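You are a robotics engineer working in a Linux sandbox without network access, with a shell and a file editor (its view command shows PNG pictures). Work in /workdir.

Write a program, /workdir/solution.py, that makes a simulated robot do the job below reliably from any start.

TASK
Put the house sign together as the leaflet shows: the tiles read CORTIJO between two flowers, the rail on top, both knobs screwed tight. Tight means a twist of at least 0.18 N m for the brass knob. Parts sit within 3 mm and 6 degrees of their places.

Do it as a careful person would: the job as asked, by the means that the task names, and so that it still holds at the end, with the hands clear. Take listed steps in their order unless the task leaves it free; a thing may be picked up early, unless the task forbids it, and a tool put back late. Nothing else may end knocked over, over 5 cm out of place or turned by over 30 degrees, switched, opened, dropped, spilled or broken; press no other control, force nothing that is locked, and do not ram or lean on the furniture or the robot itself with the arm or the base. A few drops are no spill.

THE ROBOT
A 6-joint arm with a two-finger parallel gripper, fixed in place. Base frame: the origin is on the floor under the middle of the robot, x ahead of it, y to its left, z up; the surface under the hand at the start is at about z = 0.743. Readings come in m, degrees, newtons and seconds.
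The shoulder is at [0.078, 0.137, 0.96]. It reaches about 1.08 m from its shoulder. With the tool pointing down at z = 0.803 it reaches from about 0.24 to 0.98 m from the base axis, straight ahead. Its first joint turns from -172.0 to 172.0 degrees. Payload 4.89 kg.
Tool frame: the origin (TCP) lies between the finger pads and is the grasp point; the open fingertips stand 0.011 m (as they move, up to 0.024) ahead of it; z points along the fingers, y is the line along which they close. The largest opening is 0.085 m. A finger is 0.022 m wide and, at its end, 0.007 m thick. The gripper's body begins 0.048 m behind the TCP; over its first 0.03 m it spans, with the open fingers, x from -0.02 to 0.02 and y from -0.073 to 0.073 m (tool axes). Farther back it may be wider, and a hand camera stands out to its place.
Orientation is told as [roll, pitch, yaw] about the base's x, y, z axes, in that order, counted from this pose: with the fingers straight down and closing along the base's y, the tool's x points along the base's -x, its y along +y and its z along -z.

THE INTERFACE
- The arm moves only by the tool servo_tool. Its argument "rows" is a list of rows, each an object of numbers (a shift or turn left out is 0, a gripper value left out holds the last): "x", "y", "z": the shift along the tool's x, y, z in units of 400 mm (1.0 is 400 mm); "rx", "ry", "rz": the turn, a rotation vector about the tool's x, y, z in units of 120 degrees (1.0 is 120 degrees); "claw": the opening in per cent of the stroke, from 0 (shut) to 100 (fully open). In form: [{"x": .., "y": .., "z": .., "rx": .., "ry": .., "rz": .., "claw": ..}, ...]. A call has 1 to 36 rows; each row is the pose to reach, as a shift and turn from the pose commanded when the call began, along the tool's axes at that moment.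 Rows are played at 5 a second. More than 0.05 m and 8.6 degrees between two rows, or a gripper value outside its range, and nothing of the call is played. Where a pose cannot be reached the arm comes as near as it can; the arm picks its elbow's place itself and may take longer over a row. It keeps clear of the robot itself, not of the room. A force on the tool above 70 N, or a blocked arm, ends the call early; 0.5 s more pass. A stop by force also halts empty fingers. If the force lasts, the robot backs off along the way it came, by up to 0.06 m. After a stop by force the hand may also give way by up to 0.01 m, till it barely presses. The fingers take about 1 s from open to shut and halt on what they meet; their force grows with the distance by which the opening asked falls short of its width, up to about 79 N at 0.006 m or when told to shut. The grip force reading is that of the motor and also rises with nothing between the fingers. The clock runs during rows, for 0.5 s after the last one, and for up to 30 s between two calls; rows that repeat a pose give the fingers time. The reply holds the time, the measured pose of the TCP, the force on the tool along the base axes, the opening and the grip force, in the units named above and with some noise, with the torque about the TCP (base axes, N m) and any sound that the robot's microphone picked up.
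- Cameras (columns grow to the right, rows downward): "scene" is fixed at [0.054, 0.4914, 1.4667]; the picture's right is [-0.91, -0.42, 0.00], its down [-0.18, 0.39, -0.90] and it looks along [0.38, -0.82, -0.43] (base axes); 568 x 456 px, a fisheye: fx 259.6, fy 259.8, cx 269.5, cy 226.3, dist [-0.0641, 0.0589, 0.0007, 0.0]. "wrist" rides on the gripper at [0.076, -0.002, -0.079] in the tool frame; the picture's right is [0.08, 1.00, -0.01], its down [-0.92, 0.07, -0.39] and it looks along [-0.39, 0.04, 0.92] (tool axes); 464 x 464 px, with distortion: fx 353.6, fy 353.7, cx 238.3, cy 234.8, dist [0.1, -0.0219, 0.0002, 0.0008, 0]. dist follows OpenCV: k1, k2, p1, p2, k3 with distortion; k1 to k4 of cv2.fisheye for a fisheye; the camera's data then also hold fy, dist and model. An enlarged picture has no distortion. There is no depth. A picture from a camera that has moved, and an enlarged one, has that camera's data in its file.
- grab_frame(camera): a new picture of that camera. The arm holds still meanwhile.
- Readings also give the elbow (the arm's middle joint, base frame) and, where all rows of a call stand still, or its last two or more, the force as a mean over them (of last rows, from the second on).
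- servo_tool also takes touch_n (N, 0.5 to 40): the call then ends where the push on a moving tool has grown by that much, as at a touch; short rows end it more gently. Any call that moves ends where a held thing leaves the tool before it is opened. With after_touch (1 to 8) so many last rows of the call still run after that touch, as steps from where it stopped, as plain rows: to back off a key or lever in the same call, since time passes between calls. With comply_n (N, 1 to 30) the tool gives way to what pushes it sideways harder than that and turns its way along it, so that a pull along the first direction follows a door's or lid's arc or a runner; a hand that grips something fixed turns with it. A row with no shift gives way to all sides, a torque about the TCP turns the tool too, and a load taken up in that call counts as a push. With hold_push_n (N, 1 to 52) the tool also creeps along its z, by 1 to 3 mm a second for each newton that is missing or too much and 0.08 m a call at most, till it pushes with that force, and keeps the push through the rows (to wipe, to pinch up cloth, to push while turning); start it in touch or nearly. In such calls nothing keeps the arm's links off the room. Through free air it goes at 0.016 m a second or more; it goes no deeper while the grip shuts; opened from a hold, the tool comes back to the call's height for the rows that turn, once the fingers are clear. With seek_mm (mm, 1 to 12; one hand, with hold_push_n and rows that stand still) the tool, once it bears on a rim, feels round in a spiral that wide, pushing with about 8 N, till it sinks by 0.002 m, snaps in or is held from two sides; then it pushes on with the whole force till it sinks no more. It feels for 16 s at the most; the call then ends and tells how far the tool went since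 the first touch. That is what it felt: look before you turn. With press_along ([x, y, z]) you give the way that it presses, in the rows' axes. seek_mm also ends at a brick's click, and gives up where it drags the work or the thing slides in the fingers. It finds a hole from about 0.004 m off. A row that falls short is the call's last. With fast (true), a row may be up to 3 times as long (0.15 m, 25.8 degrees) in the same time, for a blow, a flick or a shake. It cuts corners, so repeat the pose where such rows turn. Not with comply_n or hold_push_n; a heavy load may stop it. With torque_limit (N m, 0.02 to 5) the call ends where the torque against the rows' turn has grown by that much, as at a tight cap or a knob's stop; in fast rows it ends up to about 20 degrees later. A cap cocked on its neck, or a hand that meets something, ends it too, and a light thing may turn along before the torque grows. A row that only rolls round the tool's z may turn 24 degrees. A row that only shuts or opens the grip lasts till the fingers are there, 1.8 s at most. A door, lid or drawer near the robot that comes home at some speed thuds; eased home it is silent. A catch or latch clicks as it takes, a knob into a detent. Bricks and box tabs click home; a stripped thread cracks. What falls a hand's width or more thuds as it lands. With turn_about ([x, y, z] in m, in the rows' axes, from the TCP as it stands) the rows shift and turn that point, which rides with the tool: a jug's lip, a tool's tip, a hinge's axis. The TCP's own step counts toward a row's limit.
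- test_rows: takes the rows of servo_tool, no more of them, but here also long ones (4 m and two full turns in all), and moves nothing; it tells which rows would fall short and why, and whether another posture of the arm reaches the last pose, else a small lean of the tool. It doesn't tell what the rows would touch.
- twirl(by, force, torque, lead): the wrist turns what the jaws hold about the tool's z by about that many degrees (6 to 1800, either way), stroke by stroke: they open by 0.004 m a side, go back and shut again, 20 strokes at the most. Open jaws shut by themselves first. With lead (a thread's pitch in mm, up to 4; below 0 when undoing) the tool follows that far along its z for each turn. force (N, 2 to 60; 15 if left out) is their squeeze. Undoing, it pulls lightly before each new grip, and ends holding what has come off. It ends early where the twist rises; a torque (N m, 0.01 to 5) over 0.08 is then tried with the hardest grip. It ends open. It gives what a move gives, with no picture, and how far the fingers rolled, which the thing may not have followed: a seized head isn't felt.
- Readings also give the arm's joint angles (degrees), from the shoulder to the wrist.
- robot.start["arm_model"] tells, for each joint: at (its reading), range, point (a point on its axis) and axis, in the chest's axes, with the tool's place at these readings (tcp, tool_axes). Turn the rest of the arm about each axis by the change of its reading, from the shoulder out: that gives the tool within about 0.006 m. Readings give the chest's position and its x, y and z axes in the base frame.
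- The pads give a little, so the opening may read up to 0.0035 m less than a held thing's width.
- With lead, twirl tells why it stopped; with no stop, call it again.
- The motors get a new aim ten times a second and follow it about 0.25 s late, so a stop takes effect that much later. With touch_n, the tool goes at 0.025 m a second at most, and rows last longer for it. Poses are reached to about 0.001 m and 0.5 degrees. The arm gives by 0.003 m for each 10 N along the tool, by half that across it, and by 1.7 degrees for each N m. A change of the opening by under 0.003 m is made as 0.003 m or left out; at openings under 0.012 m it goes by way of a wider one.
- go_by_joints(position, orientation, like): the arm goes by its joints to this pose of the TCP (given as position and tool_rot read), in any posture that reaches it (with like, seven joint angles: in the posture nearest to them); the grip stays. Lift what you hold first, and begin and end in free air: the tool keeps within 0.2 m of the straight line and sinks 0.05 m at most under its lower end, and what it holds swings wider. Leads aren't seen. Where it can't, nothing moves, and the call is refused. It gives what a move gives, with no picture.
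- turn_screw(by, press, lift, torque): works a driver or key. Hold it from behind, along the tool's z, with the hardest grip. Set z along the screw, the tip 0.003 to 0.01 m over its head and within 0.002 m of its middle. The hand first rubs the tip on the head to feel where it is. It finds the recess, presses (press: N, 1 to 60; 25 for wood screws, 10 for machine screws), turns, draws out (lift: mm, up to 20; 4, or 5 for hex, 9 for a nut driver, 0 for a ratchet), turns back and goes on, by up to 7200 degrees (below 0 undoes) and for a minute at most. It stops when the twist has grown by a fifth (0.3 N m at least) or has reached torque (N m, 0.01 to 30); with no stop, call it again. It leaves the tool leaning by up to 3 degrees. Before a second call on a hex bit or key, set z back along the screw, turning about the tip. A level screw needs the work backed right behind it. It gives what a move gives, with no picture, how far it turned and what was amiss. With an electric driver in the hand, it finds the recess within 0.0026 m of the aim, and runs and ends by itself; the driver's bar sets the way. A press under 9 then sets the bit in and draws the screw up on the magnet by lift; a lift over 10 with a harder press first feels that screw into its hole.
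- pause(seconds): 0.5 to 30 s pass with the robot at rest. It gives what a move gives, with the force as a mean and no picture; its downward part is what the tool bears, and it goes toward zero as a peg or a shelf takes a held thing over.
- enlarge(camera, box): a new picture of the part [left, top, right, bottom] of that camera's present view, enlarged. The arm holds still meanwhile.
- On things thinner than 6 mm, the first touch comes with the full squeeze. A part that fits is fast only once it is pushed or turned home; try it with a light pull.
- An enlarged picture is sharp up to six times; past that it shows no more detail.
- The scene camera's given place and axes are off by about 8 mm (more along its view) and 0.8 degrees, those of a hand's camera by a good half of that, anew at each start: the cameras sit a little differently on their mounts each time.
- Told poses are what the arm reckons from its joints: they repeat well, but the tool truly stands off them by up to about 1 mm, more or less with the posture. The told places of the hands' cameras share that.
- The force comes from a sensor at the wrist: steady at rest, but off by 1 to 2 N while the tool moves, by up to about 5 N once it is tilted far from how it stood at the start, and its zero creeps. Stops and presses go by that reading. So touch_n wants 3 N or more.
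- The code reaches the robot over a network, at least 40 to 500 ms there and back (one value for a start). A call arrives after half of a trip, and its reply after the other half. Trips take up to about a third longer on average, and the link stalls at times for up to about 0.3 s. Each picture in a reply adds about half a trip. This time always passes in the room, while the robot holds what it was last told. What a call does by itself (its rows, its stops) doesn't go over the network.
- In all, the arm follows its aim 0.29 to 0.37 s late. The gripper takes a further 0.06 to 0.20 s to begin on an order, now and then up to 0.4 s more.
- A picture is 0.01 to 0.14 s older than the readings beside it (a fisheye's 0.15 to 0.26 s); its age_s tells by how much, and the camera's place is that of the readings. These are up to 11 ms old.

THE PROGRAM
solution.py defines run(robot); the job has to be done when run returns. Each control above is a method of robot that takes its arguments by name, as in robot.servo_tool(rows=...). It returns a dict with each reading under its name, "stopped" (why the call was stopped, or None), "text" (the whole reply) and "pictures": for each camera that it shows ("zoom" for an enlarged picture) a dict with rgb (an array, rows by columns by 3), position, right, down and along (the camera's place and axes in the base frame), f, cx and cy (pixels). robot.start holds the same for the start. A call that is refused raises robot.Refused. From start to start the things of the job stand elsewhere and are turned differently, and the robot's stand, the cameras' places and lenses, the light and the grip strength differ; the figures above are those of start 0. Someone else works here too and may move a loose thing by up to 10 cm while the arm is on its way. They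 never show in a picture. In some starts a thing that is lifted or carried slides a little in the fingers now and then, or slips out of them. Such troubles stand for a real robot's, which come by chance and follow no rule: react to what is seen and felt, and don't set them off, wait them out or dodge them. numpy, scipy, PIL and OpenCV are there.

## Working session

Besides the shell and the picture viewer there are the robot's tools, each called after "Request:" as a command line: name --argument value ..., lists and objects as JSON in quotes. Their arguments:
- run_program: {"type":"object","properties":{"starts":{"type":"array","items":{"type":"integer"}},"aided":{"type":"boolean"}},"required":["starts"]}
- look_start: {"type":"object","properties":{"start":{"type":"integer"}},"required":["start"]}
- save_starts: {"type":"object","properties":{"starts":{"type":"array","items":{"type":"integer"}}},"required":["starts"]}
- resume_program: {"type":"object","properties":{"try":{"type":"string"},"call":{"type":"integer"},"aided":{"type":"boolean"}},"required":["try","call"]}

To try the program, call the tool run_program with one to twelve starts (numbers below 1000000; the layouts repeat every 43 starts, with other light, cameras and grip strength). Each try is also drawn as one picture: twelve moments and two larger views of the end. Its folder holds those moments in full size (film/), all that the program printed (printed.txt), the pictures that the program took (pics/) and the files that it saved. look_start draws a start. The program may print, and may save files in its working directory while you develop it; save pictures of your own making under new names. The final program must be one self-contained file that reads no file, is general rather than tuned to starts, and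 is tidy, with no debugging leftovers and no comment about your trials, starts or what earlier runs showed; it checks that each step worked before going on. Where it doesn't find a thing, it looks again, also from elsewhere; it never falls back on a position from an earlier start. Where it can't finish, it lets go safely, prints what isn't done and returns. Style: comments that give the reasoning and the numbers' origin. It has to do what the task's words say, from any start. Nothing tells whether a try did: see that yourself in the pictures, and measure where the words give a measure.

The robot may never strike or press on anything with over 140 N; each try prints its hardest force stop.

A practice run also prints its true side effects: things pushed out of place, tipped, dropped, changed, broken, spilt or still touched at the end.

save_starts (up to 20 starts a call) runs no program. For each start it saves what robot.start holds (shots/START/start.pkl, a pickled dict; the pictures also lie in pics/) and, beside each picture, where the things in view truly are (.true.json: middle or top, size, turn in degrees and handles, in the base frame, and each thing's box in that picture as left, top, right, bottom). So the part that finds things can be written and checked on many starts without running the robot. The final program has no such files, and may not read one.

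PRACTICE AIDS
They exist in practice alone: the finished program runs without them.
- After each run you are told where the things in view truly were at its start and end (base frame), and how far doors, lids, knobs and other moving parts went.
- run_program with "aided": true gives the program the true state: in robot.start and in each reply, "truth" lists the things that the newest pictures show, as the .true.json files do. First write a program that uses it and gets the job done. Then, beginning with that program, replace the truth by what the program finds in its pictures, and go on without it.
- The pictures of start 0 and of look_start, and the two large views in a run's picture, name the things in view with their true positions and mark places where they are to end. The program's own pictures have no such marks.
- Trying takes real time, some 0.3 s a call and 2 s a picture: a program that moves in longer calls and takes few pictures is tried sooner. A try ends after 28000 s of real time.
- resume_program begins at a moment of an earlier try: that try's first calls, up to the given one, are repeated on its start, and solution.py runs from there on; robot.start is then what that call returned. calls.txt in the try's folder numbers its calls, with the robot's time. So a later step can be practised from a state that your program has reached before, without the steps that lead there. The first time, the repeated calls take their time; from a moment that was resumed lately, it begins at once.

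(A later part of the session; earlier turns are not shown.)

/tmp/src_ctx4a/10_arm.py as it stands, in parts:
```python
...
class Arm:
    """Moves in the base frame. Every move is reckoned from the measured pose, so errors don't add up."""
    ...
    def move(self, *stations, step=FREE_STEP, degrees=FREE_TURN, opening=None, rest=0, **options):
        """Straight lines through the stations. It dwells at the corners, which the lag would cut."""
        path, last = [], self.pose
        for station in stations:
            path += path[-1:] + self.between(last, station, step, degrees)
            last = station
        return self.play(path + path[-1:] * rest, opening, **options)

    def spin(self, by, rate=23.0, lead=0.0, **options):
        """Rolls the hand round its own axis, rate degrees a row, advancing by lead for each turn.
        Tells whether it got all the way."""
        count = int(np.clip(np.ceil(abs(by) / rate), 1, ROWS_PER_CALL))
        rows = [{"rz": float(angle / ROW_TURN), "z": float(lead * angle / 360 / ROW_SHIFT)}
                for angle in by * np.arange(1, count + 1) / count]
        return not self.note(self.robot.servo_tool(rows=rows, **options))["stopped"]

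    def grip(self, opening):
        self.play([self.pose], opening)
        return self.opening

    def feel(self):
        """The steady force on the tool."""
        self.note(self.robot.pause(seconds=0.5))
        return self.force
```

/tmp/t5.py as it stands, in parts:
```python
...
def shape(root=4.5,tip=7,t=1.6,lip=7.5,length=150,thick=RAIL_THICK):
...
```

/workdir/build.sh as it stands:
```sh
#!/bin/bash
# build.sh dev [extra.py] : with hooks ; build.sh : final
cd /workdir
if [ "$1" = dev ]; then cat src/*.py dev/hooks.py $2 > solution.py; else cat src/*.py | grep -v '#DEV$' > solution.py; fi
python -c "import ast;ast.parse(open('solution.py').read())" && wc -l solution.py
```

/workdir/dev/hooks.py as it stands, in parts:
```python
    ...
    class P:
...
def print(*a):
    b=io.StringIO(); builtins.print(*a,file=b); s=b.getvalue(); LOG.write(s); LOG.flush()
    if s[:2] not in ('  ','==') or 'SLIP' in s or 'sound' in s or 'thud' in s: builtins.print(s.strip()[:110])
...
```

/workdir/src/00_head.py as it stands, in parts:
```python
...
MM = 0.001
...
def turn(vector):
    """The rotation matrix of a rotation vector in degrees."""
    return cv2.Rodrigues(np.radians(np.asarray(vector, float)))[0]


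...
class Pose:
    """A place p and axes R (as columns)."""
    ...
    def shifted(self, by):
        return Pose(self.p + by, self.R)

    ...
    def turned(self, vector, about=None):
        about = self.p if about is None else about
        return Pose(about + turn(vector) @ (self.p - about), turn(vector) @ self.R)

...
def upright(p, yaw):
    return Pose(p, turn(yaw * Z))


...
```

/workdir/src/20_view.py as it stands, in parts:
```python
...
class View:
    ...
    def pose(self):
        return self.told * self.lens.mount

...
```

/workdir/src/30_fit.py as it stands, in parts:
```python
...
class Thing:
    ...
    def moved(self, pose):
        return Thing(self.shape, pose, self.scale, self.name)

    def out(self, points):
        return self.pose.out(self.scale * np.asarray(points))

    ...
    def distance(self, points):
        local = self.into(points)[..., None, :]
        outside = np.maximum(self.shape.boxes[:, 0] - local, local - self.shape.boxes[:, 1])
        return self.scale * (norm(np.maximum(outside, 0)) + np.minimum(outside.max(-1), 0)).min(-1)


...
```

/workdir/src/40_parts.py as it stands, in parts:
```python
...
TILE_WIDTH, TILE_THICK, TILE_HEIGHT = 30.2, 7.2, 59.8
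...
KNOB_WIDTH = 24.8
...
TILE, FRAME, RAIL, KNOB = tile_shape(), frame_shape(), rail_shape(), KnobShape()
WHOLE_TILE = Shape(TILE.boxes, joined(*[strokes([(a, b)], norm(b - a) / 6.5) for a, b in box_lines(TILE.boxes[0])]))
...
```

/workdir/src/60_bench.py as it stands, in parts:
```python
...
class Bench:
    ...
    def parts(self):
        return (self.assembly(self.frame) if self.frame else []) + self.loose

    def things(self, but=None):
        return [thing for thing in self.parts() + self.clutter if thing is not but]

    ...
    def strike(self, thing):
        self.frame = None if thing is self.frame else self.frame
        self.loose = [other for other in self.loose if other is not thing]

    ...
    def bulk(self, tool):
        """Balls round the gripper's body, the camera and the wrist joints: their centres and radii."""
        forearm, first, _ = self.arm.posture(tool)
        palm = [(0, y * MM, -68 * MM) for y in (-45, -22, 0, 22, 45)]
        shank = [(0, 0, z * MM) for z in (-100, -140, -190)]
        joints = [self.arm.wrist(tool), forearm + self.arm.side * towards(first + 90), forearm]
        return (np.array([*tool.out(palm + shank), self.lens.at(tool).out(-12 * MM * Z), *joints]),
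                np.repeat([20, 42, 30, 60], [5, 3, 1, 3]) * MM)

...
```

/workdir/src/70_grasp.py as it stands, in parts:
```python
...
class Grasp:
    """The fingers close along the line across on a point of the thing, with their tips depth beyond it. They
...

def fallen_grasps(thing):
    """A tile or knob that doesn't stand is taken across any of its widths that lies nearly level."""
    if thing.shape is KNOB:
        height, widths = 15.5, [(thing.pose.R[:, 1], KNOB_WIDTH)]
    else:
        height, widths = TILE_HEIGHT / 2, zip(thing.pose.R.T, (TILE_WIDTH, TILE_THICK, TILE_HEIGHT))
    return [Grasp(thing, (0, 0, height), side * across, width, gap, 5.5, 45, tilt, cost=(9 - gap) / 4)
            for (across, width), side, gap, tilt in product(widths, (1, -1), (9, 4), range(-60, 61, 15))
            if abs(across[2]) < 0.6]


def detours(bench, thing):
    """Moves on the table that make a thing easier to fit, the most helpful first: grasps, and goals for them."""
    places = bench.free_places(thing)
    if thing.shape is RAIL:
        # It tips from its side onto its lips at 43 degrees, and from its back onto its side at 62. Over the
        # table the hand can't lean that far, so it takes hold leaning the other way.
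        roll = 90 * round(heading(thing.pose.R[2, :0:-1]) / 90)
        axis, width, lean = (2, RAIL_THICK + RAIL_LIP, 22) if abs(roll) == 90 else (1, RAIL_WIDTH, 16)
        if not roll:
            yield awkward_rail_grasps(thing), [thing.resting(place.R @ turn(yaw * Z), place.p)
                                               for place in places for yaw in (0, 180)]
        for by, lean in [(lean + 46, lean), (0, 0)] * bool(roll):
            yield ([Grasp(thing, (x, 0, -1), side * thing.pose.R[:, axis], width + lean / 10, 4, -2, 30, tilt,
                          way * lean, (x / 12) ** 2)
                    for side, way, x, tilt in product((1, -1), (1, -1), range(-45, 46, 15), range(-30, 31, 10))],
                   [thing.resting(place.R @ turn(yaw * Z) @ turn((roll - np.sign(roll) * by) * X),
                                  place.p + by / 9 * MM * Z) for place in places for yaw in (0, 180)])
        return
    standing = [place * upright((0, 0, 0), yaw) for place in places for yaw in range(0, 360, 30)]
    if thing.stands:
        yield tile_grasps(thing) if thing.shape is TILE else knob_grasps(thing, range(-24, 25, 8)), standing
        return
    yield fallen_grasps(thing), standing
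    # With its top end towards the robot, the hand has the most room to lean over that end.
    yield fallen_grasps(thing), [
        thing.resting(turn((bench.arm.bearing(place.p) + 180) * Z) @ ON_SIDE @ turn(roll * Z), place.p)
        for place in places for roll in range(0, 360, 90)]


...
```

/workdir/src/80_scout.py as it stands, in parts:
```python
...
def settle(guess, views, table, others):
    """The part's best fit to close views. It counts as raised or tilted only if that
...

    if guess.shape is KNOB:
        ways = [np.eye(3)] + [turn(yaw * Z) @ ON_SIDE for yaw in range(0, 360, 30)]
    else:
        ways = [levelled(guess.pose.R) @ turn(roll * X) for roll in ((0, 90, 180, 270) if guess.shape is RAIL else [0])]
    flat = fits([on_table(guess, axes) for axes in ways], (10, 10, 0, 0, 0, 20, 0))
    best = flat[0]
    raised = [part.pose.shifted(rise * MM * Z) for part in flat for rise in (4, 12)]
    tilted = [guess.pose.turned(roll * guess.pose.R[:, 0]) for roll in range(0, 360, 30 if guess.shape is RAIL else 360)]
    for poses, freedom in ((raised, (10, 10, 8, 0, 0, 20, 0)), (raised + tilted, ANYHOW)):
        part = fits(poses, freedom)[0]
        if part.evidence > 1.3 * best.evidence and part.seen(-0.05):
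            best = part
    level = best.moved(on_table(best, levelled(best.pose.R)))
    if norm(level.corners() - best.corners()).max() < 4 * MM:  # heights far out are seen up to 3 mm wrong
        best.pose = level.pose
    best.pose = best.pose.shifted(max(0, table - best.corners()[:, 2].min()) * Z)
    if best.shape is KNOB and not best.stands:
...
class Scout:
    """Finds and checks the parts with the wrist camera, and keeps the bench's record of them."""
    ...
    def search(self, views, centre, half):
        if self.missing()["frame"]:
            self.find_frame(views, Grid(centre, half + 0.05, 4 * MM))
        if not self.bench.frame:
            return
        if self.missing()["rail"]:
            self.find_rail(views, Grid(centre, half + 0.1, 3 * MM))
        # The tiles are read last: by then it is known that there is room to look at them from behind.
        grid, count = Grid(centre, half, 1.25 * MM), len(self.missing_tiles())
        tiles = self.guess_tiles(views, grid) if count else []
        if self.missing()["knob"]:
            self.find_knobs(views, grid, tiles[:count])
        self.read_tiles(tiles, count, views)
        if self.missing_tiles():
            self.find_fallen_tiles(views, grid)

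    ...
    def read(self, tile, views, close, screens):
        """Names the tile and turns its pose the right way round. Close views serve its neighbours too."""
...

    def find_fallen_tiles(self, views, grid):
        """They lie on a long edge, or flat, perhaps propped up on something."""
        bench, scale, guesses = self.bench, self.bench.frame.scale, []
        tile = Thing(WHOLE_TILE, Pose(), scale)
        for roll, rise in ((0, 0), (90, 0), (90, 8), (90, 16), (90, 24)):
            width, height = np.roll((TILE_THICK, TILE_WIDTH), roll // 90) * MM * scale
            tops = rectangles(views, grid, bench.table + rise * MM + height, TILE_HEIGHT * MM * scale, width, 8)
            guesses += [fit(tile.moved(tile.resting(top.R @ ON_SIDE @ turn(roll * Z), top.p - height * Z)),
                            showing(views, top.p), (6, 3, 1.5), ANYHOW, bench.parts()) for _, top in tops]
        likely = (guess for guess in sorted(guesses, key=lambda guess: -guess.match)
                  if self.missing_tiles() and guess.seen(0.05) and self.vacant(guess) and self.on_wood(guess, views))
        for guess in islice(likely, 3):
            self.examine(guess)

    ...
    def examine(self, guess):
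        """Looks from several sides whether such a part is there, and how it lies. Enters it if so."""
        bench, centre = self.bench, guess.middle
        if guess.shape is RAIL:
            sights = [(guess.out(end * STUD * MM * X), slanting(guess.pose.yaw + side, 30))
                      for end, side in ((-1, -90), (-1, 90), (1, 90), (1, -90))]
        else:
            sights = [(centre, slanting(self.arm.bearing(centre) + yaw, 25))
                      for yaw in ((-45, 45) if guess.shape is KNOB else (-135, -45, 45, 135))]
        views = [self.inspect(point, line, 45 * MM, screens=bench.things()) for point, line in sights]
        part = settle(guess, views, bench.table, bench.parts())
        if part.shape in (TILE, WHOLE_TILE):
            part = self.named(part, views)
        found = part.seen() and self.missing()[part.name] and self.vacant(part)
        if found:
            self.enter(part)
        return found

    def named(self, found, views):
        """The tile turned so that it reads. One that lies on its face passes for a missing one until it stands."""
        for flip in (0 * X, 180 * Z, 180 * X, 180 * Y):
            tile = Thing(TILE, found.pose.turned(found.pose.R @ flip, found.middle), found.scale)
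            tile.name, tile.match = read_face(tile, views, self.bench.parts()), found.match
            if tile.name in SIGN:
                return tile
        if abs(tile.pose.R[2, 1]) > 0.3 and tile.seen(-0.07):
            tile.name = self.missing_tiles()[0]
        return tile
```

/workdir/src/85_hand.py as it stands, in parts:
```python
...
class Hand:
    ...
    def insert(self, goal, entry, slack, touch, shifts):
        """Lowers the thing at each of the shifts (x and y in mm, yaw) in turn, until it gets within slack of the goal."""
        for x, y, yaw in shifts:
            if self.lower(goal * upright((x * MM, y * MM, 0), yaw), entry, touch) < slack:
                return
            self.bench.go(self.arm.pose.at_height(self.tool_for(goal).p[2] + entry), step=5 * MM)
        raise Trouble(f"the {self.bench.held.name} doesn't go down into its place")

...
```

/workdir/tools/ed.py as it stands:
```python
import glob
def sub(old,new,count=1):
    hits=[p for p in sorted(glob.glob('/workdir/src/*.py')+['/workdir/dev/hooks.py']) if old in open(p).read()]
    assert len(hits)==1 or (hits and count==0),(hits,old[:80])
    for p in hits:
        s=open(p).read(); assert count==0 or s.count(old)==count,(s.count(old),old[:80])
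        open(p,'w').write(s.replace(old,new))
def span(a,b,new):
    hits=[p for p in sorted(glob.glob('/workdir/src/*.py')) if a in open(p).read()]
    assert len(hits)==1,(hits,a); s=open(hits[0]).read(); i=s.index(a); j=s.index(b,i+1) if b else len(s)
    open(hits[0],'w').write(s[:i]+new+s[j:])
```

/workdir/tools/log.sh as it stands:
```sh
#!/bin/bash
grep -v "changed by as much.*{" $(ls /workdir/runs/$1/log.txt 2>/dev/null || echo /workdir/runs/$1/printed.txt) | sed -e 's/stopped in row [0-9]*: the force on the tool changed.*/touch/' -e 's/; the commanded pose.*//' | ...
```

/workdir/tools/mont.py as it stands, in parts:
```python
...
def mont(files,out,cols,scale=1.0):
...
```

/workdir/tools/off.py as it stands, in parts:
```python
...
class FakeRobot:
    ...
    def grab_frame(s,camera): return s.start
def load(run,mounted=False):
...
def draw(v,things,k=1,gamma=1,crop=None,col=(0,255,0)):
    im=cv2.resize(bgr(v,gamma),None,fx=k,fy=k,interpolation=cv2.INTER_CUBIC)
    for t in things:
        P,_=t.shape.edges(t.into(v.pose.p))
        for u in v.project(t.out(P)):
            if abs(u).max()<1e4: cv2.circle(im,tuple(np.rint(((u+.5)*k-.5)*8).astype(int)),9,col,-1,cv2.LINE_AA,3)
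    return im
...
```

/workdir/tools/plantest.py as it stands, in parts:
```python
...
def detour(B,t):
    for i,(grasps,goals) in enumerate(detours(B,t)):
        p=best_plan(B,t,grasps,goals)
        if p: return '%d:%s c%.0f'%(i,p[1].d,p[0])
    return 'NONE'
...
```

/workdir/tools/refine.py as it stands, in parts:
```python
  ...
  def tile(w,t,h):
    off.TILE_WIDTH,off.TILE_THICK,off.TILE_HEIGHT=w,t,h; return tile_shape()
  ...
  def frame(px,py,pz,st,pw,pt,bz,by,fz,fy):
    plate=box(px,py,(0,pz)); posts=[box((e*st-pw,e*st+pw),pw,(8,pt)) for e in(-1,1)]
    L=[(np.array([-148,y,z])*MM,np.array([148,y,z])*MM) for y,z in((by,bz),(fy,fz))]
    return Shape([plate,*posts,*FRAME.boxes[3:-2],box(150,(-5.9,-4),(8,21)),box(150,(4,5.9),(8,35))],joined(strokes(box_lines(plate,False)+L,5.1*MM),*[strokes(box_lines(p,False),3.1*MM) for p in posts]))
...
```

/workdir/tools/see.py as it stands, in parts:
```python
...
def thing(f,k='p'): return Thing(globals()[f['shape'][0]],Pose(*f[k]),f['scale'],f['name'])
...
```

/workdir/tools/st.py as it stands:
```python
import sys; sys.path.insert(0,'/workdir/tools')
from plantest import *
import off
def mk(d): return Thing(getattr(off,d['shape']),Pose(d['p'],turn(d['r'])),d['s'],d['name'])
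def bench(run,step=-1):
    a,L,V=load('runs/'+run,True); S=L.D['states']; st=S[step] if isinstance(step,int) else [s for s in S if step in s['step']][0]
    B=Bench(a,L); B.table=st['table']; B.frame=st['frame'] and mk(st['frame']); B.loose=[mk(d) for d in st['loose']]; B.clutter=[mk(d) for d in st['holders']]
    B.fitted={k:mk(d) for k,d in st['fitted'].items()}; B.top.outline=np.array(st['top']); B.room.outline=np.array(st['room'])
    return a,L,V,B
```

View /tmp/a.png

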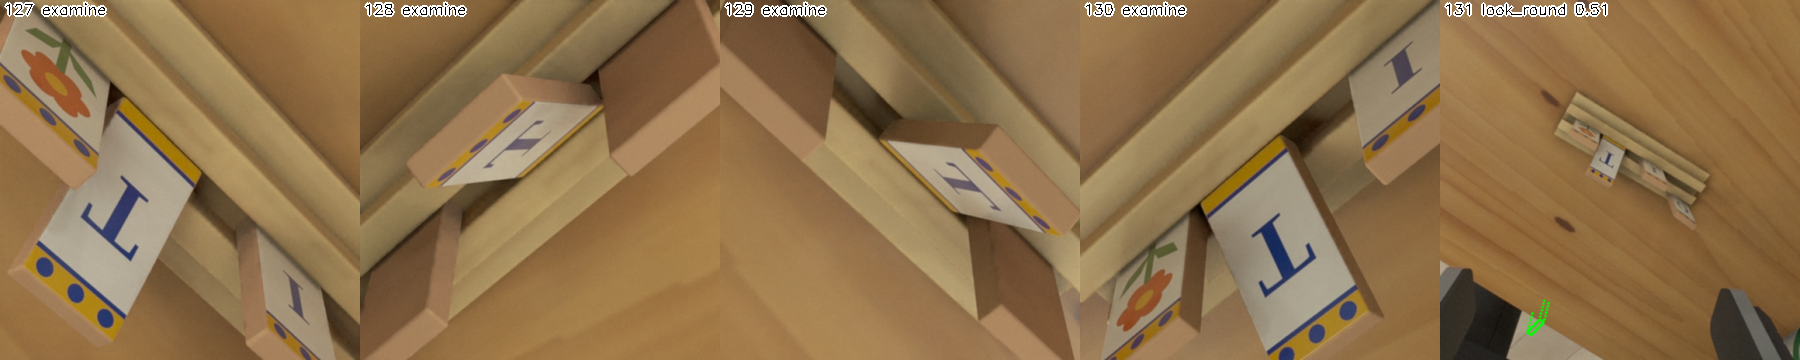

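```bash
cd /workdir && python - <<'E'
import sys; sys.path.insert(0,'tools')
from ed import *
sub("np.repeat([20, 42, 30, 60], [5, 3, 1, 3]) * MM)","np.repeat([20, 42, 30, 60, 90], [5, 3, 1, 1, 2]) * MM)")
sub('''    tilted = [guess.pose.turned(roll * guess.pose.R[:, 0]) for roll in range(0, 360, 30 if guess.shape is RAIL else 360)]
''','''    if guess.shape is RAIL:
        tilted = [guess.pose * Pose(R=turn(roll * X)) for roll in range(0, 360, 30)]
    else:
        ends = guess.out(np.outer(guess.shape.boxes[0][:, 2], Z))
        tilted = [guess.pose] + [guess.pose.turned(tilt * axis, end) for tilt, axis, end in
                                 product((-48, -32, -16, 16, 32, 48), guess.pose.R.T[:2], ends)]
''')
sub('''            tile = Thing(TILE, found.pose.turned(found.pose.R @ flip, found.middle), found.scale)
''','''            tile = found.moved(found.pose.turned(found.pose.R @ flip, found.middle))
            tile.shape = TILE if tile.stands else WHOLE_TILE
''')
sub('''            self.find_fallen_tiles(views, grid)''','''            self.find_fallen_tiles(views, grid, tiles)''')
sub('''    def find_fallen_tiles(self, views, grid):
        """They lie on a long edge, or flat, perhaps propped up on something."""
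        bench, scale, guesses = self.bench, self.bench.frame.scale, []
''','''    def find_fallen_tiles(self, views, grid, standing):
        """They lie on a long edge, or flat, perhaps propped up on something. One that
        seems to stand but can't be read may lean, or stand on its head."""
        bench, scale, guesses = self.bench, self.bench.frame.scale, list(standing)
''')
sub('''        part = settle(guess, views, bench.table, bench.parts())
        if part.shape in (TILE, WHOLE_TILE):
            part = self.named(part, views)
''','''        part = settle(guess, views, bench.table, bench.parts())
        if part.shape in (TILE, WHOLE_TILE):
            part = self.named(part, views)
''')
E
cat > /tmp/f3.py <<'E'
import sys; sys.path.insert(0,'/workdir/tools')
from st import *
a,L,V,B=bench('024_start30','tile 5')
T=[t for t in B.loose if t.name=='T'][0]; B.strike(T); S=Scout(B)
t0=time.time()
for p in ([0.5439,0.0215],[0.513,0.027]):
    g=T.moved(upright([*p,B.table+(0.006 if p[0]<.52 else 0)],T.pose.yaw))
    r=S.named(settle(g,V[127:131],B.table,B.parts()),V[127:131]); print(r.name,r.middle*1000,r.pose.R[:,2],r.match,time.time()-t0)
B.loose.append(r); print(detour(B,r))
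a,L,V,B=bench('024_start22','tile 4')
R=[t for t in B.loose if t.name=='R'][0]; B.strike(R); S=Scout(B)
f=max([f for f in L.D['fits'] if f['views']==[91,92,93,94]],key=lambda f:f['match'])
r=S.named(Thing(WHOLE_TILE,Pose(*f['p']),f['scale']),V[91:95]); print(r.name); B.loose.append(r); print(detour(B,r))
for o in B.things(r):
    d=o.distance(r.middle)
    if d<0.06: print(o.name,'%.3f'%d)
mont([draw(V[i],[r]) for i in (91,92,93,94)],'/tmp/a.png',4)
E
python /tmp/f3.py
```

```text
blank [550.51  20.72 757.81] [ 0. -0. -1.] 0.4283495218704778 1.7730967998504639
T [527.26  27.47 768.91] [-0.5  -0.03  0.87] 0.853258663822107 3.25423526763916
0:x0 g9 z24 t-15 l0 c4
R
NONE
frame 0.009
C 0.045
O 0.042
rail 0.033
```

View /tmp/a.png

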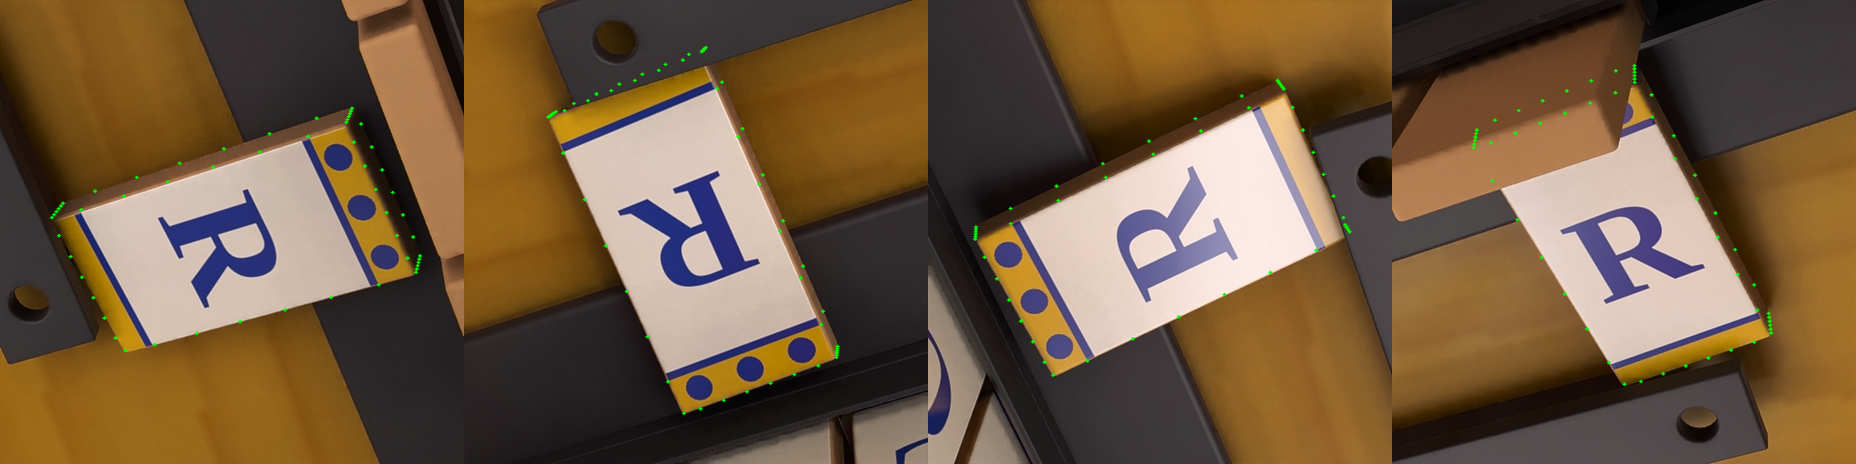

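```bash
cd /workdir && python - <<'E'
import sys; sys.path.insert(0,'tools')
from ed import *
span('def fallen_grasps(thing):','def detours(','''def fallen_grasps(thing):
    """A tile or knob that doesn't stand is taken across any of its widths that lies nearly level;
    where it is propped up on something, also off its middle or with less of the fingers."""
    x, y, z = thing.pose.R.T
    if thing.shape is KNOB:
        middle, spans = 15.5, [(y, KNOB_WIDTH, 0)]
    else:
        middle, spans = TILE_HEIGHT / 2, [(z, TILE_HEIGHT, 0)]
        spans += [(*span, shift) for span in ((x, TILE_WIDTH), (y, TILE_THICK)) for shift in (0, -12, 12, 22)]
    return [Grasp(thing, (0, 0, middle + shift), side * across, width, gap, depth, 45, tilt,
                  cost=(9 - gap) / 4 + abs(shift) / 3 + 5.5 - depth)
            for (across, width, shift), side, (gap, depth), tilt in product(
                spans, (1, -1), ((9, 5.5), (4, 5.5), (4, 1.5)), range(-60, 61, 15)) if abs(across[2]) < 0.6]


''')
E
python /tmp/f3.py; ./build.sh dev
```

```text
blank [550.51  20.72 757.81] [ 0. -0. -1.] 0.4283495218704778 2.1921730041503906
T [527.26  27.47 768.91] [-0.5  -0.03  0.87] 0.853258663822107 3.968421459197998
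0:x0 g9 z24 t-15 l0 c4
R
1:x0 g4 z28 t15 l0 c11
frame 0.009
C 0.045
O 0.042
rail 0.033
2175 solution.py
```

Request:
run_program --starts '[26,27,32]' --aided true

```text
start 26: the program ran to its end; ended at 992 s after 494 calls; force stops 0; side effects: none; picture: runs/025_start26/film.png
truly, at the start (base frame, m): iron sign frame middle [0.442, 0.738, 0.785], turned -51.0 degrees; flower tile middle [0.369, 0.543, 0.777], turned 152.0 degrees; letter c tile middle [0.137, 0.609, 0.776], turned 152.0 degrees; letter o tile middle [0.097, 0.63, 0.776], turned 152.0 degrees; letter r tile middle [0.452, 0.5, 0.777], turned -27.0 degrees; letter t tile middle [0.058, 0.651, 0.776], turned 152.0 degrees; letter i tile middle [0.176, 0.587, 0.776], turned 151.0 degrees; letter j tile middle [0.491, 0.48, 0.777], turned -27.0 degrees; letter o tile middle [0.215, 0.566, 0.776], turned 152.0 degrees; flower tile middle [0.409, 0.5, 0.777], turned 154.0 degrees; top rail middle [0.144, 0.921, 0.746], turned -63.0 degrees; brass knob middle [0.502, 0.543, 0.757], turned -84.0 degrees; brass knob middle [0.604, 0.44, 0.757], turned -30.0 degrees; long tile holder middle [0.137, 0.609, 0.748], turned -28.0 degrees
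truly, at the end (base frame, m): iron sign frame middle [0.436, 0.732, 0.785], turned -49.0 degrees; flower tile middle [0.347, 0.834, 0.782], turned -49.0 degrees; letter c tile middle [0.369, 0.809, 0.782], turned -49.0 degrees; letter o tile middle [0.503, 0.655, 0.782], turned -49.0 degrees; letter r tile middle [0.413, 0.758, 0.782], turned -49.0 degrees; letter t tile middle [0.435, 0.733, 0.782], turned -49.0 degrees; letter i tile middle [0.458, 0.706, 0.782], turned -49.0 degrees; letter j tile middle [0.481, 0.681, 0.782], turned -49.0 degrees; letter o tile middle [0.391, 0.783, 0.782], turned -49.0 degrees; flower tile middle [0.525, 0.63, 0.782], turned -49.0 degrees; top rail middle [0.435, 0.732, 0.812], turned -49.0 degrees; brass knob middle [0.329, 0.856, 0.835], turned 127.0 degrees; brass knob middle [0.543, 0.609, 0.835], turned 24.0 degrees; short tile holder middle [0.433, 0.51, 0.749], turned -27.0 degrees; long tile holder middle [0.137, 0.609, 0.748], turned -28.0 degrees
truly, parts that move: pantry light switch turns from -10 (shut) to 10 (open) degrees: 10 at the start, 10 to 10 on the way, 10 at the end
Knob tightened to 0.31 N m.
Knob tightened to 0.37 N m.
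The sign is put together.
real 1026 pics 130 calls 364

start 27: the program ran to its end; ended at 1405 s after 572 calls; force stops 0; side effects: none; picture: runs/025_start27/film.png
truly, at the start (base frame, m): iron sign frame middle [0.836, 0.363, 0.787], turned -91.0 degrees; flower tile middle [0.607, 0.113, 0.779], turned 98.0 degrees; letter c tile middle [0.594, 0.059, 0.779], turned 89.0 degrees; letter o tile middle [0.613, 0.542, 0.779], turned 75.0 degrees; letter r tile middle [0.618, 0.031, 0.779], turned 98.0 degrees; letter t tile middle [0.602, 0.155, 0.779], turned -82.0 degrees; letter i tile middle [0.602, 0.503, 0.779], turned 73.0 degrees; letter j tile middle [0.592, 0.463, 0.779], turned -107.0 degrees; letter o tile middle [0.581, 0.423, 0.779], turned 75.0 degrees; flower tile middle [0.623, 0.582, 0.779], turned 75.0 degrees; top rail middle [0.726, 0.587, 0.751], turned -114.0 degrees; brass knob middle [0.835, 0.13, 0.757], turned 109.0 degrees; brass knob middle [0.707, 0.16, 0.761], turned -44.0 degrees
truly, at the end (base frame, m): iron sign frame middle [0.821, 0.347, 0.787], turned -85.0 degrees; flower tile middle [0.832, 0.222, 0.784], turned -85.0 degrees; letter c tile middle [0.812, 0.44, 0.784], turned -85.0 degrees; letter o tile middle [0.829, 0.253, 0.784], turned -85.0 degrees; letter r tile middle [0.818, 0.378, 0.784], turned -85.0 degrees; letter t tile middle [0.82, 0.347, 0.784], turned -85.0 degrees; letter i tile middle [0.824, 0.316, 0.784], turned -85.0 degrees; letter j tile middle [0.826, 0.284, 0.784], turned -85.0 degrees; letter o tile middle [0.815, 0.409, 0.784], turned -85.0 degrees; flower tile middle [0.809, 0.471, 0.784], turned -85.0 degrees; top rail middle [0.821, 0.348, 0.812],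 turned -85.0 degrees; brass knob middle [0.834, 0.198, 0.833], turned -161.0 degrees; brass knob middle [0.807, 0.497, 0.833], turned 94.0 degrees; short tile holder middle [0.61, 0.093, 0.753], turned -82.0 degrees; long tile holder middle [0.603, 0.502, 0.753], turned -105.0 degrees
Knob tightened to 0.22 N m.
Knob tightened to 0.30 N m.
The sign is put together.
real 1377 pics 139 calls 433

start 32: the program ran to its end; ended at 1129 s after 493 calls; force stops 0; side effects: none; picture: runs/025_start32/film.png
truly, at the start (base frame, m): iron sign frame middle [0.653, 0.297, 0.796], turned -169.0 degrees; flower tile middle [0.602, 0.134, 0.786], turned 113.0 degrees; letter c tile middle [0.611, 0.537, 0.786], turned 119.0 degrees; letter o tile middle [0.547, 0.66, 0.786], turned 118.0 degrees; letter r tile middle [0.62, 0.092, 0.786], turned -70.0 degrees; letter t tile middle [0.521, 0.71, 0.786], turned 118.0 degrees; letter i tile middle [0.59, 0.578, 0.786], turned -64.0 degrees; letter j tile middle [0.568, 0.619, 0.786], turned -64.0 degrees; letter o tile middle [0.638, 0.049, 0.786], turned 115.0 degrees; flower tile middle [0.584, 0.177, 0.786], turned 110.0 degrees; top rail middle [0.739, 0.657, 0.755], turned -113.0 degrees; brass knob middle [0.658, 0.204, 0.766], turned -104.0 degrees; brass knob middle [0.817, 0.108, 0.762], turned -178.0 degrees; short tile holder middle [0.611, 0.113, 0.756], turned -67.0 degrees
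truly, at the end (base frame, m): iron sign frame middle [0.653, 0.297, 0.796], turned -169.0 degrees; flower tile middle [0.515, 0.271, 0.793], turned -170.0 degrees; letter c tile middle [0.757, 0.316, 0.793], turned -170.0 degrees; letter o tile middle [0.549, 0.278, 0.793], turned -170.0 degrees; letter i tile middle [0.619, 0.29, 0.793], turned -170.0 degrees; letter j tile middle [0.583, 0.284, 0.793], turned -170.0 degrees; letter o tile middle [0.722, 0.31, 0.793], turned -170.0 degrees; flower tile middle [0.792, 0.322, 0.793], turned -170.0 degrees; top rail middle [0.653, 0.296, 0.823], turned -170.0 degrees; brass knob middle [0.487, 0.266, 0.847], turned -87.0 degrees; long tile holder middle [0.568, 0.619, 0.757], turned -62.0 degrees
Knob tightened to 0.31 N m.
Knob tightened to 0.38 N m.
The sign is put together.
real 1120 pics 134 calls 359
```

```bash
cd /workdir && for r in 26 27 32; do tools/log.sh 025_start$r 220 | grep "spot\|twists\|gap\|  !\|seek"; echo; done; tools/log.sh 025_start27 120 | grep "==" | cut -c1-70
```

```text
  spot 0.95 b 62 m 0.94 e 71
  gap [-0.3  0.1  6.8] 0.94
  twists [0.21, 0.33, 0.13, 0.28, 0.36, 0.47] -0.02
  gap [-0.2  0.5  0.7] 0.92
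  seek {} [-0.2  0.2  0.3] [-2.88  0.    5.38]
  gap [-0.4  0.1  6.4] 0.93
  twists [0.13, 0.15, 0.16, 0.06, 0.36, 0.27, 0.35, 0.5] 0.0
  gap [0.1 0.3 0.5] 0.92

  spot 0.94 b 25 m 0.96 e 62
  gap [-0.   0.4  6.1] 0.90
  twists [0.04, 0.08, 0.15, 0.19, 0.23, 0.23, 0.23, 0.21, 0.19, 0.18, 0.16, 0.17, 0.14, 0.15, 0.18, 0.24] 0.01
  gap [0.3 0.6 0.9] 0.92
  gap [-0.2  0.4  6.5] 0.92
  twists [0.28, 0.31, 0.32, 0.27, 0.24, 0.21, 0.2, 0.14, 0.14, 0.13, 0.16, 0.14] -0.02
  gap [0.2 0.1 1. ] 0.92

  spot 0.91 b 26 m 0.83 e 49
  seek {} [-0.3  0.2  3.6] [-5.79 -0.34  6.86]
   ! 301 689.2 [0.818, 0.3285, 0.862] 0.026 {'the tool went since the first touch': [-0.0011, -0.0001, -0.0043], 'stopped in row 8': 'it sank and bears again, or is held from two sides
  seek {'seek_mm': 3} [-1.5  0.  -0.5] [-2.14 -0.89  6.89]
  gap [-0.   0.   6.1] 0.94
  twists [0.19, 0.2, 0.3, 0.33, 0.39] 0.0
  gap [-0.2 -0.1 -0. ] 0.91
  gap [-0.  -0.3  6.1] 0.94
  twists [0.28, 0.36, 0.44, 0.45] 0.01
  gap [-0.  -0.5  0.7] 0.92

== finding the parts call 1 pic 0 t 0.0 real 1
== bringing the frame within reach call 86 pic 41 t 237.7 real 186
== tile 1 (flower) call 104 pic 44 t 279.1 real 227
== tile 2 (C) call 122 pic 48 t 329.8 real 276
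== tile 3 (O) call 140 pic 52 t 377.6 real 323
== tile 4 (R) call 157 pic 56 t 423.1 real 365
== tile 5 (T) call 174 pic 60 t 468.8 real 410
== tile 6 (I) call 191 pic 64 t 509.6 real 447
== tile 7 (J) call 208 pic 68 t 553.7 real 486
== tile 8 (O) call 225 pic 72 t 594.4 real 523
== tile 9 (flower) call 242 pic 76 t 638.5 real 563
== the rail call 267 pic 80 t 698.8 real 621
== starting the left knob call 315 pic 93 t 805.8 real 714
== tightening the left knob call 338 pic 98 t 859.8 real 773
== starting the right knob call 416 pic 106 t 1043.8 real 1022
== tightening the right knob call 474 pic 119 t 1191.4 real 1160
== the last check of the tiles call 548 pic 127 t 1365.7 real 1351
```

View /workdir/runs/025_start32/film.png

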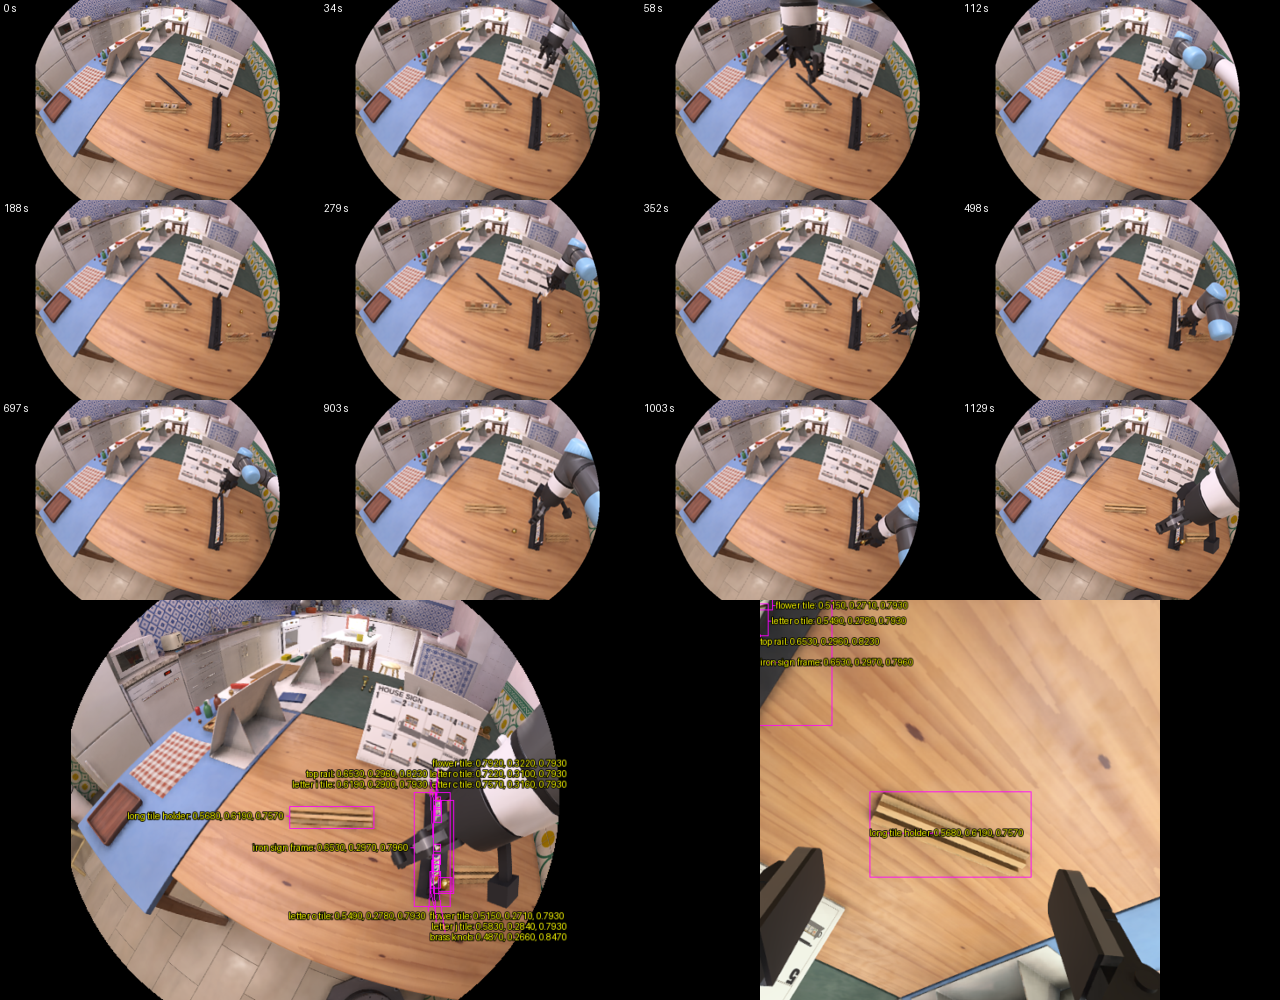

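```bash
cd /workdir && tools/log.sh 025_start27 170 | sed -n '/starting the left/,$p' | cut -c1-170 | head -60; grep -h twists runs/01[5-9]*/{log,printed}.txt runs/02[0-4]*/log.txt 2>/dev/null | awk '{print NF-2}' | sort -n | uniq -c | tr '\n' ';'
```

```text
== starting the left knob call 315 pic 93 t 805.8 real 714
  measure frame [ 0.1 -0.1  0. ] [0.   0.   0.04] m 0.98
  picked knob x0 g9 z3 w25 t0 l0 look [-0.7  0.3  0. ] [0. 0. 0.] m 0.94 w -0.4
  hold [ 0.5 -0.   0.1] [0. 0. 0.] 0.73 0.92 TRUE [-0.4  0.4 -0.6] tilt 0
  over [-0.6  0.1  0. ] 0.96
  lower [0.2 0.  0.1] touch
  turned 852.2 [0.8069, 0.4981, 0.8492] [-0.1, 0.1, -140.1] F [1.5, 0.6, 3.2] T [-0.05, 0.11, 0.03] w 0.0228 37.4 
   [ 0.1  0.1 -0.6] None
  pulled 855.9 [0.8069, 0.4981, 0.8492] [-0.1, 0.1, -139.9] F [0.2, 0.1, -1.1] T [-0.09, 0.12, -0.02] w 0.0228 37.9 {'stopped in row 8': "the force on the tool changed by
   [ 0.1  0.1 -0.6] touch
== tightening the left knob call 338 pic 98 t 859.8 real 773
  measure frame [-0.1 -0.   0. ] [ 0.    0.   -0.09] m 0.98
  gap [-0.   0.4  6.1] 0.90
  stroke 164.8 0.0228 18.2 [0.5 0.2 0. ] [-0.06  0.03  0.03] None
  stroke 165.3 0.0232 17.2 [ 0.9  0.3 -0.5] [-0.05  0.2   0.03] None
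  stroke 165.2 0.0228 17.3 [1.3 3.9 0. ] [-0.08  0.09  0.02] None
  stroke 164.8 0.0228 18.8 [1.4 3.4 0.1] [0.   0.1  0.05] None
  stroke 165.4 0.0232 17.0 [ 1.3  4.1 -0.2] [-0.01  0.02  0.02] None
  stroke 165.4 0.0228 17.7 [-0.2 -0.6  0.2] [ 0.03  0.05 -0.03] None
  stroke -55.7 0.0228 18.7 [ 0.6  0.2 -0.7] [-0.02  0.13 -0.02] stopped in row 9: the torque grew by the amount asked
  twists [0.04, 0.08, 0.15, 0.19, 0.23, 0.23, 0.23, 0.21, 0.19, 0.18, 0.16, 0.17, 0.14, 0.15, 0.18, 0.24] 0.01
  measure frame [-0.1 -0.4  0. ] [0.   0.   0.07] m 0.98
  gap [0.3 0.6 0.9] 0.92
Knob tightened to 0.22 N m.
== starting the right knob call 416 pic 106 t 1043.8 real 1022
  measure frame [-0.1  0.2  0. ] [ 0.    0.   -0.05] m 0.99
  picked knob x0 g9 z10 w25 t0 l0 look [-0.   0.3 -1. ] [ 0.09  0.   -0.  ] m 0.92 w 0.0
  hold [ 2. -0. -1.] [0. 0. 0.] 0.66 0.73 TRUE [-0.9  0.4  1.7] tilt 89
  lower [0.1 1.1 0.1] touch
  enter 112 knob [0.6289 0.2796 0.7567] yaw -154.2 up 0.00 m 0.78 | true brass knob [3.8 1.7] yaw -63.0 tilt 90 z 0.742
  picked knob x0 g9 z10 w25 t30 l0 look [-0.  -0.3 -0.4] [-0.8 -0.   0. ] m 0.92 w 0.0
  hold [-0.5 -0.  -0.1] [0. 0. 0.] 0.69 0.94 TRUE [ 0.1 -0.5  0.4] tilt 0
  lower [-0.3  0.6 -0.1] touch
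  enter 116 knob [0.6793 0.2809 0.7451] yaw -0.0 up 1.00 m 0.85 | true brass knob [ 0.3 -0.1] yaw 72.0 tilt 0 z 0.745
  picked knob x0 g9 z3 w25 t0 l0 look [-0.6  0.1  0. ] [0. 0. 0.] m 0.95 w 0.0
  hold [ 1.4  0.  -0.1] [0. 0. 0.] 0.61 0.91 TRUE [-0.2  0.5 -0.5] tilt 0
  over [0.3 0.3 0. ] 0.93
  lower [-0.5 -0.3  1.6] touch
  turned 1183.6 [0.8349, 0.1985, 0.8492] [-0.2, 0.2, -160.1] F [2.4, 2.3, 2.7] T [0.01, 0.14, 0.03] w 0.0232 37.6 
   [ 0.5 -0.1 -0.9] None
  pulled 1187.6 [0.8347, 0.1985, 0.8492] [-0.2, 0.1, -160.2] F [0.5, 0.3, 0.0] T [-0.04, 0.09, -0.01] w 0.0232 38.1 {'stopped in row 9': "the force on the tool changed by
   [ 0.3 -0.1 -0.9] touch
== tightening the right knob call 474 pic 119 t 1191.4 real 1160
  measure frame [0.8 0.  0. ] [0.   0.   0.07] m 0.98
  gap [-0.2  0.4  6.5] 0.92
  stroke 164.8 0.0228 18.7 [0.1 3.2 0.4] [0.   0.03 0.04] None
  stroke 165.5 0.0228 17.2 [ 0.4  2.4 -0.1] [0.14 0.13 0.  ] None
  stroke 165.2 0.0232 16.5 [ 0.5  0.4 -0.1] [-0.01  0.09  0.  ] None
  stroke 164.9 0.0228 18.0 [ 0.4  0.8 -0.5] [-0.16  0.06  0.01] None
  stroke 165.2 0.0228 18.7 [ 1.2 -2.5 -0.2] [-0.03  0.11  0.03] None
  stroke 165.8 0.0232 17.4 [ 0.4 -3.  -0.1] [-0.01  0.08  0.04] None
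  stroke -35.9 0.0232 19.5 [-0.2  1.  -1.1] [-0.02  0.07 -0.12] stopped in row 11: the torque grew by the amount asked
  twists [0.28, 0.31, 0.32, 0.27, 0.24, 0.21, 0.2, 0.14, 0.14, 0.13, 0.16, 0.14] -0.02
  measure frame [0.2 0.1 0. ] [0.   0.   0.07] m 0.99
  gap [0.2 0.1 1. ] 0.92
Knob tightened to 0.30 N m.
== the last check of the tiles call 548 pic 127 t 1365.7 real 1351
  measure frame [-0.1  0.3  0. ] [ 0.    0.   -0.02] m 0.98
The sign is put together.
real 1377 pics 139 calls 433
      1 4;      4 5;      3 6;      1 7;      2 8;      2 9;      1 10;      3 11;      1 16;      1 20;      1 38;
```

```bash
cd /workdir && grep -n pause runs/025_start27/calls.txt; for f in runs/01[89]*/ runs/02*/; do g=$f/log.txt; [ -f $g ] || g=$f/printed.txt; echo -n "$(basename $f | sed s/_start/_/): $(grep -m1 '  turned' $g | sed 's/.* w //' | cut -d' ' -f1,2) $(grep -o 'tightened to [0-9.]*' $g | cut -d' ' -f3 | tr '\n' ' '); "; done; echo; ls dev; python - <<'E'
import pickle
for n in (0,27,26,32):
    s=pickle.load(open(f'shots/{n}/start.pkl','rb')); print(list(s.keys())); break
E
```

```text
386:386 994.6 s pause
522:522 1321.0 s pause
018_0: 0.0261 79.4 0.36 0.42 ; 018_1: 0.0264 43.4 0.35 0.37 ; 018_10: 0.0231 96.5 0.33 0.36 ; 018_13:  ; 018_16:  ; 018_21:  ; 018_33: 0.0232 53.0 0.34 0.40 ; 018_36: 0.0231 33.4 0.33 0.33 ; 018_4: 0.0229 58.8 0.35 0.40 ; 018_6:  ; 019_11:  ; 019_12:  ; 019_14:  ; 019_15:  ; 019_17:  ; 019_18:  ; 019_19:  ; 019_20:  ; 019_3:  ; 019_5:  ; 019_7:  ; 019_8:  ; 020_21:  ; 020_33: 0.0232 52.7 0.31 0.34 ; 020_8: 0.0232 30.6 0.34 0.32 ; 021_21: 0.0245 35.4 0.30 0.30 ; 021_31:  ; 022_22:  ; 022_29:  ; 022_31:  ; 023_21:  ; 024_22:  ; 024_24:  ; 024_26:  ; 024_30:  ; 025_26: 0.0251 68.4 0.31 0.37 ; 025_27: 0.0228 37.4 0.22 0.30 ; 025_32: 0.026 34.5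 0.31 0.38 ; 
collect.py
drop.py
exp1.py
exp2.py
exp3.py
exp4.py
exp5.py
exp6.py
exp7.py
exp8.py
hooks.py
probe.py
['stopped', 'text', 'clock', 'position', 'tool_rot', 'contact_force', 'torque', 'gripper_width', 'grip_force', 'joint angles', 'elbow', 'chest position', 'chest axes', 'pictures', 'arm_model']
```

```bash
cd /workdir && cat > dev/exp9.py <<'E'

def run(robot):
    robot.start['arm_model']=MODEL
    a=Arm(robot); P=builtins.print
    tool=a.pose
    def yaw():
        r=robot.grab_frame(camera='wrist')
        k=[t for t in r['truth'] if 'knob' in t['name'] and t['centre'][2]>0.8]
        return k[0]['yaw'] if k else None
    def st(tag): P(tag,'%.0f'%a.roll,a.torque[2],yaw(),'|',end=' ')
    st('zero'); a.grip(0); st('grip'); P(a.reply['grip_force'])
    for i in range(14): a.spin(3); st('')
    P(); a.feel(); st('rest'); a.spin(40,5); st('slow40'); a.spin(46,23); st('quick46'); P()
    a.spin(40,5,torque_limit=0.1); st('lim'); P(a.reply['stopped'])
    for dz in (-2,2,5):
        a.grip(0.035); a.spin(-165-a.roll); a.move(tool.shifted(dz*MM*Z)); a.grip(0); st('dz %d w %.4f g %.0f'%(dz,a.opening,a.reply['grip_force']))
        for i in range(6): a.spin(5); st('')
        P()
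    a.grip(0.035); a.spin(-165-a.roll); a.move(tool); a.spin(200); a.grip(0); st('undo')
    for i in range(14): a.spin(-3); st('')
    P()
E
python - <<'E'
import pickle
s=pickle.load(open('/workdir/shots/27/start.pkl','rb'))
open('/tmp/x.py','w').write(open('/workdir/dev/exp9.py').read()+'\nMODEL=%r\n'%s['arm_model'])
E
./build.sh dev /tmp/x.py
```

```text
2198 solution.py
```

Request:
resume_program --try "025_start27" --call 386 --aided true

```text
start 27: the program ran to its end; ended at 1125 s after 124 calls; force stops 0; side effects: sign knob1 is still touched; picture: runs/026_start27/film.png
truly, at the start (base frame, m): iron sign frame middle [0.836, 0.363, 0.787], turned -91.0 degrees; flower tile middle [0.607, 0.113, 0.779], turned 98.0 degrees; letter c tile middle [0.594, 0.059, 0.779], turned 89.0 degrees; letter o tile middle [0.613, 0.542, 0.779], turned 75.0 degrees; letter r tile middle [0.618, 0.031, 0.779], turned 98.0 degrees; letter t tile middle [0.602, 0.155, 0.779], turned -82.0 degrees; letter i tile middle [0.602, 0.503, 0.779], turned 73.0 degrees; letter j tile middle [0.592, 0.463, 0.779], turned -107.0 degrees; letter o tile middle [0.581, 0.423, 0.779], turned 75.0 degrees; flower tile middle [0.623, 0.582, 0.779], turned 75.0 degrees; top rail middle [0.726, 0.587, 0.751], turned -114.0 degrees; brass knob middle [0.835, 0.13, 0.757], turned 109.0 degrees; brass knob middle [0.707, 0.16, 0.761], turned -44.0 degrees
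truly, at the end (base frame, m): iron sign frame middle [0.82, 0.348, 0.787], turned -85.0 degrees; flower tile middle [0.832, 0.224, 0.784], turned -85.0 degrees; letter c tile middle [0.812, 0.441, 0.784], turned -85.0 degrees; letter o tile middle [0.829, 0.255, 0.784], turned -85.0 degrees; letter r tile middle [0.817, 0.379, 0.784], turned -85.0 degrees; letter t tile middle [0.82, 0.348, 0.784], turned -85.0 degrees; letter i tile middle [0.823, 0.317, 0.784], turned -85.0 degrees; letter j tile middle [0.826, 0.285, 0.784], turned -85.0 degrees; letter o tile middle [0.815, 0.41, 0.784], turned -85.0 degrees; flower tile middle [0.809, 0.472, 0.784], turned -85.0 degrees; top rail middle [0.82, 0.349, 0.812], turned -85.0 degrees; brass knob middle [0.835, 0.13, 0.757], turned 109.0 degrees; brass knob middle [0.807, 0.498, 0.833], turned 90.0 degrees; long tile holder middle [0.603, 0.502, 0.753], turned -105.0 degrees; sign leaflet middle [1.029, 0.328, 0.875], turned -91.0 degrees
zero -165 0.01 112.0 | grip -165 -0.02 112.0 | 37.5
 -162 0.02 110.0 |  -159 0.06 107.0 |  -156 0.11 104.0 |  -154 0.13 101.0 |  -150 0.19 99.0 |  -148 0.23 97.0 |  -145 0.26 95.0 |  -142 0.23 94.0 |  -138 0.23 94.0 |  -136 0.21 94.0 |  -133 0.16 94.0 |  -130 0.13 94.0 |  -126 0.2 94.0 |  -124 0.24 93.0 | 
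rest -123 0.1 93.0 | slow40 -83 0.08 93.0 | quick46 -37 0.14 90.0 | 
lim -34 -0.21 90.0 | stopped in row 3: the torque grew by the amount asked; the commanded pose is now the measured one
dz -2 w 0.0228 g 38 -165 0.0 90.0 |  -160 0.26 90.0 |  -155 0.19 90.0 |  -150 0.12 90.0 |  -145 0.13 90.0 |  -140 0.24 89.0 |  -135 0.25 89.0 | 
dz 2 w 0.0228 g 38 -165 0.05 89.0 |  -160 0.28 89.0 |  -155 0.2 89.0 |  -150 0.12 89.0 |  -145 0.12 89.0 |  -140 0.18 89.0 |  -135 0.24 89.0 | 
dz 5 w 0.0228 g 38 -165 -0.02 89.0 |  -160 0.28 88.0 |  -155 0.22 88.0 |  -150 0.13 88.0 |  -145 0.1 88.0 |  -140 0.18 88.0 |  -135 0.25 88.0 | 
undo 35 -0.04 88.0 |  33 -0.25 88.0 |  30 -0.25 88.0 |  27 -0.16 89.0 |  24 -0.16 89.0 |  21 -0.1 89.0 |  18 -0.1 89.0 |  15 -0.14 89.0 |  12 -0.2 89.0 |  9 -0.23 89.0 |  6 -0.21 90.0 |  3 -0.17 90.0 |  -0 -0.16 90.0 |  -3 -0.13 90.0 |  -6 -0.18 90.0 |
```

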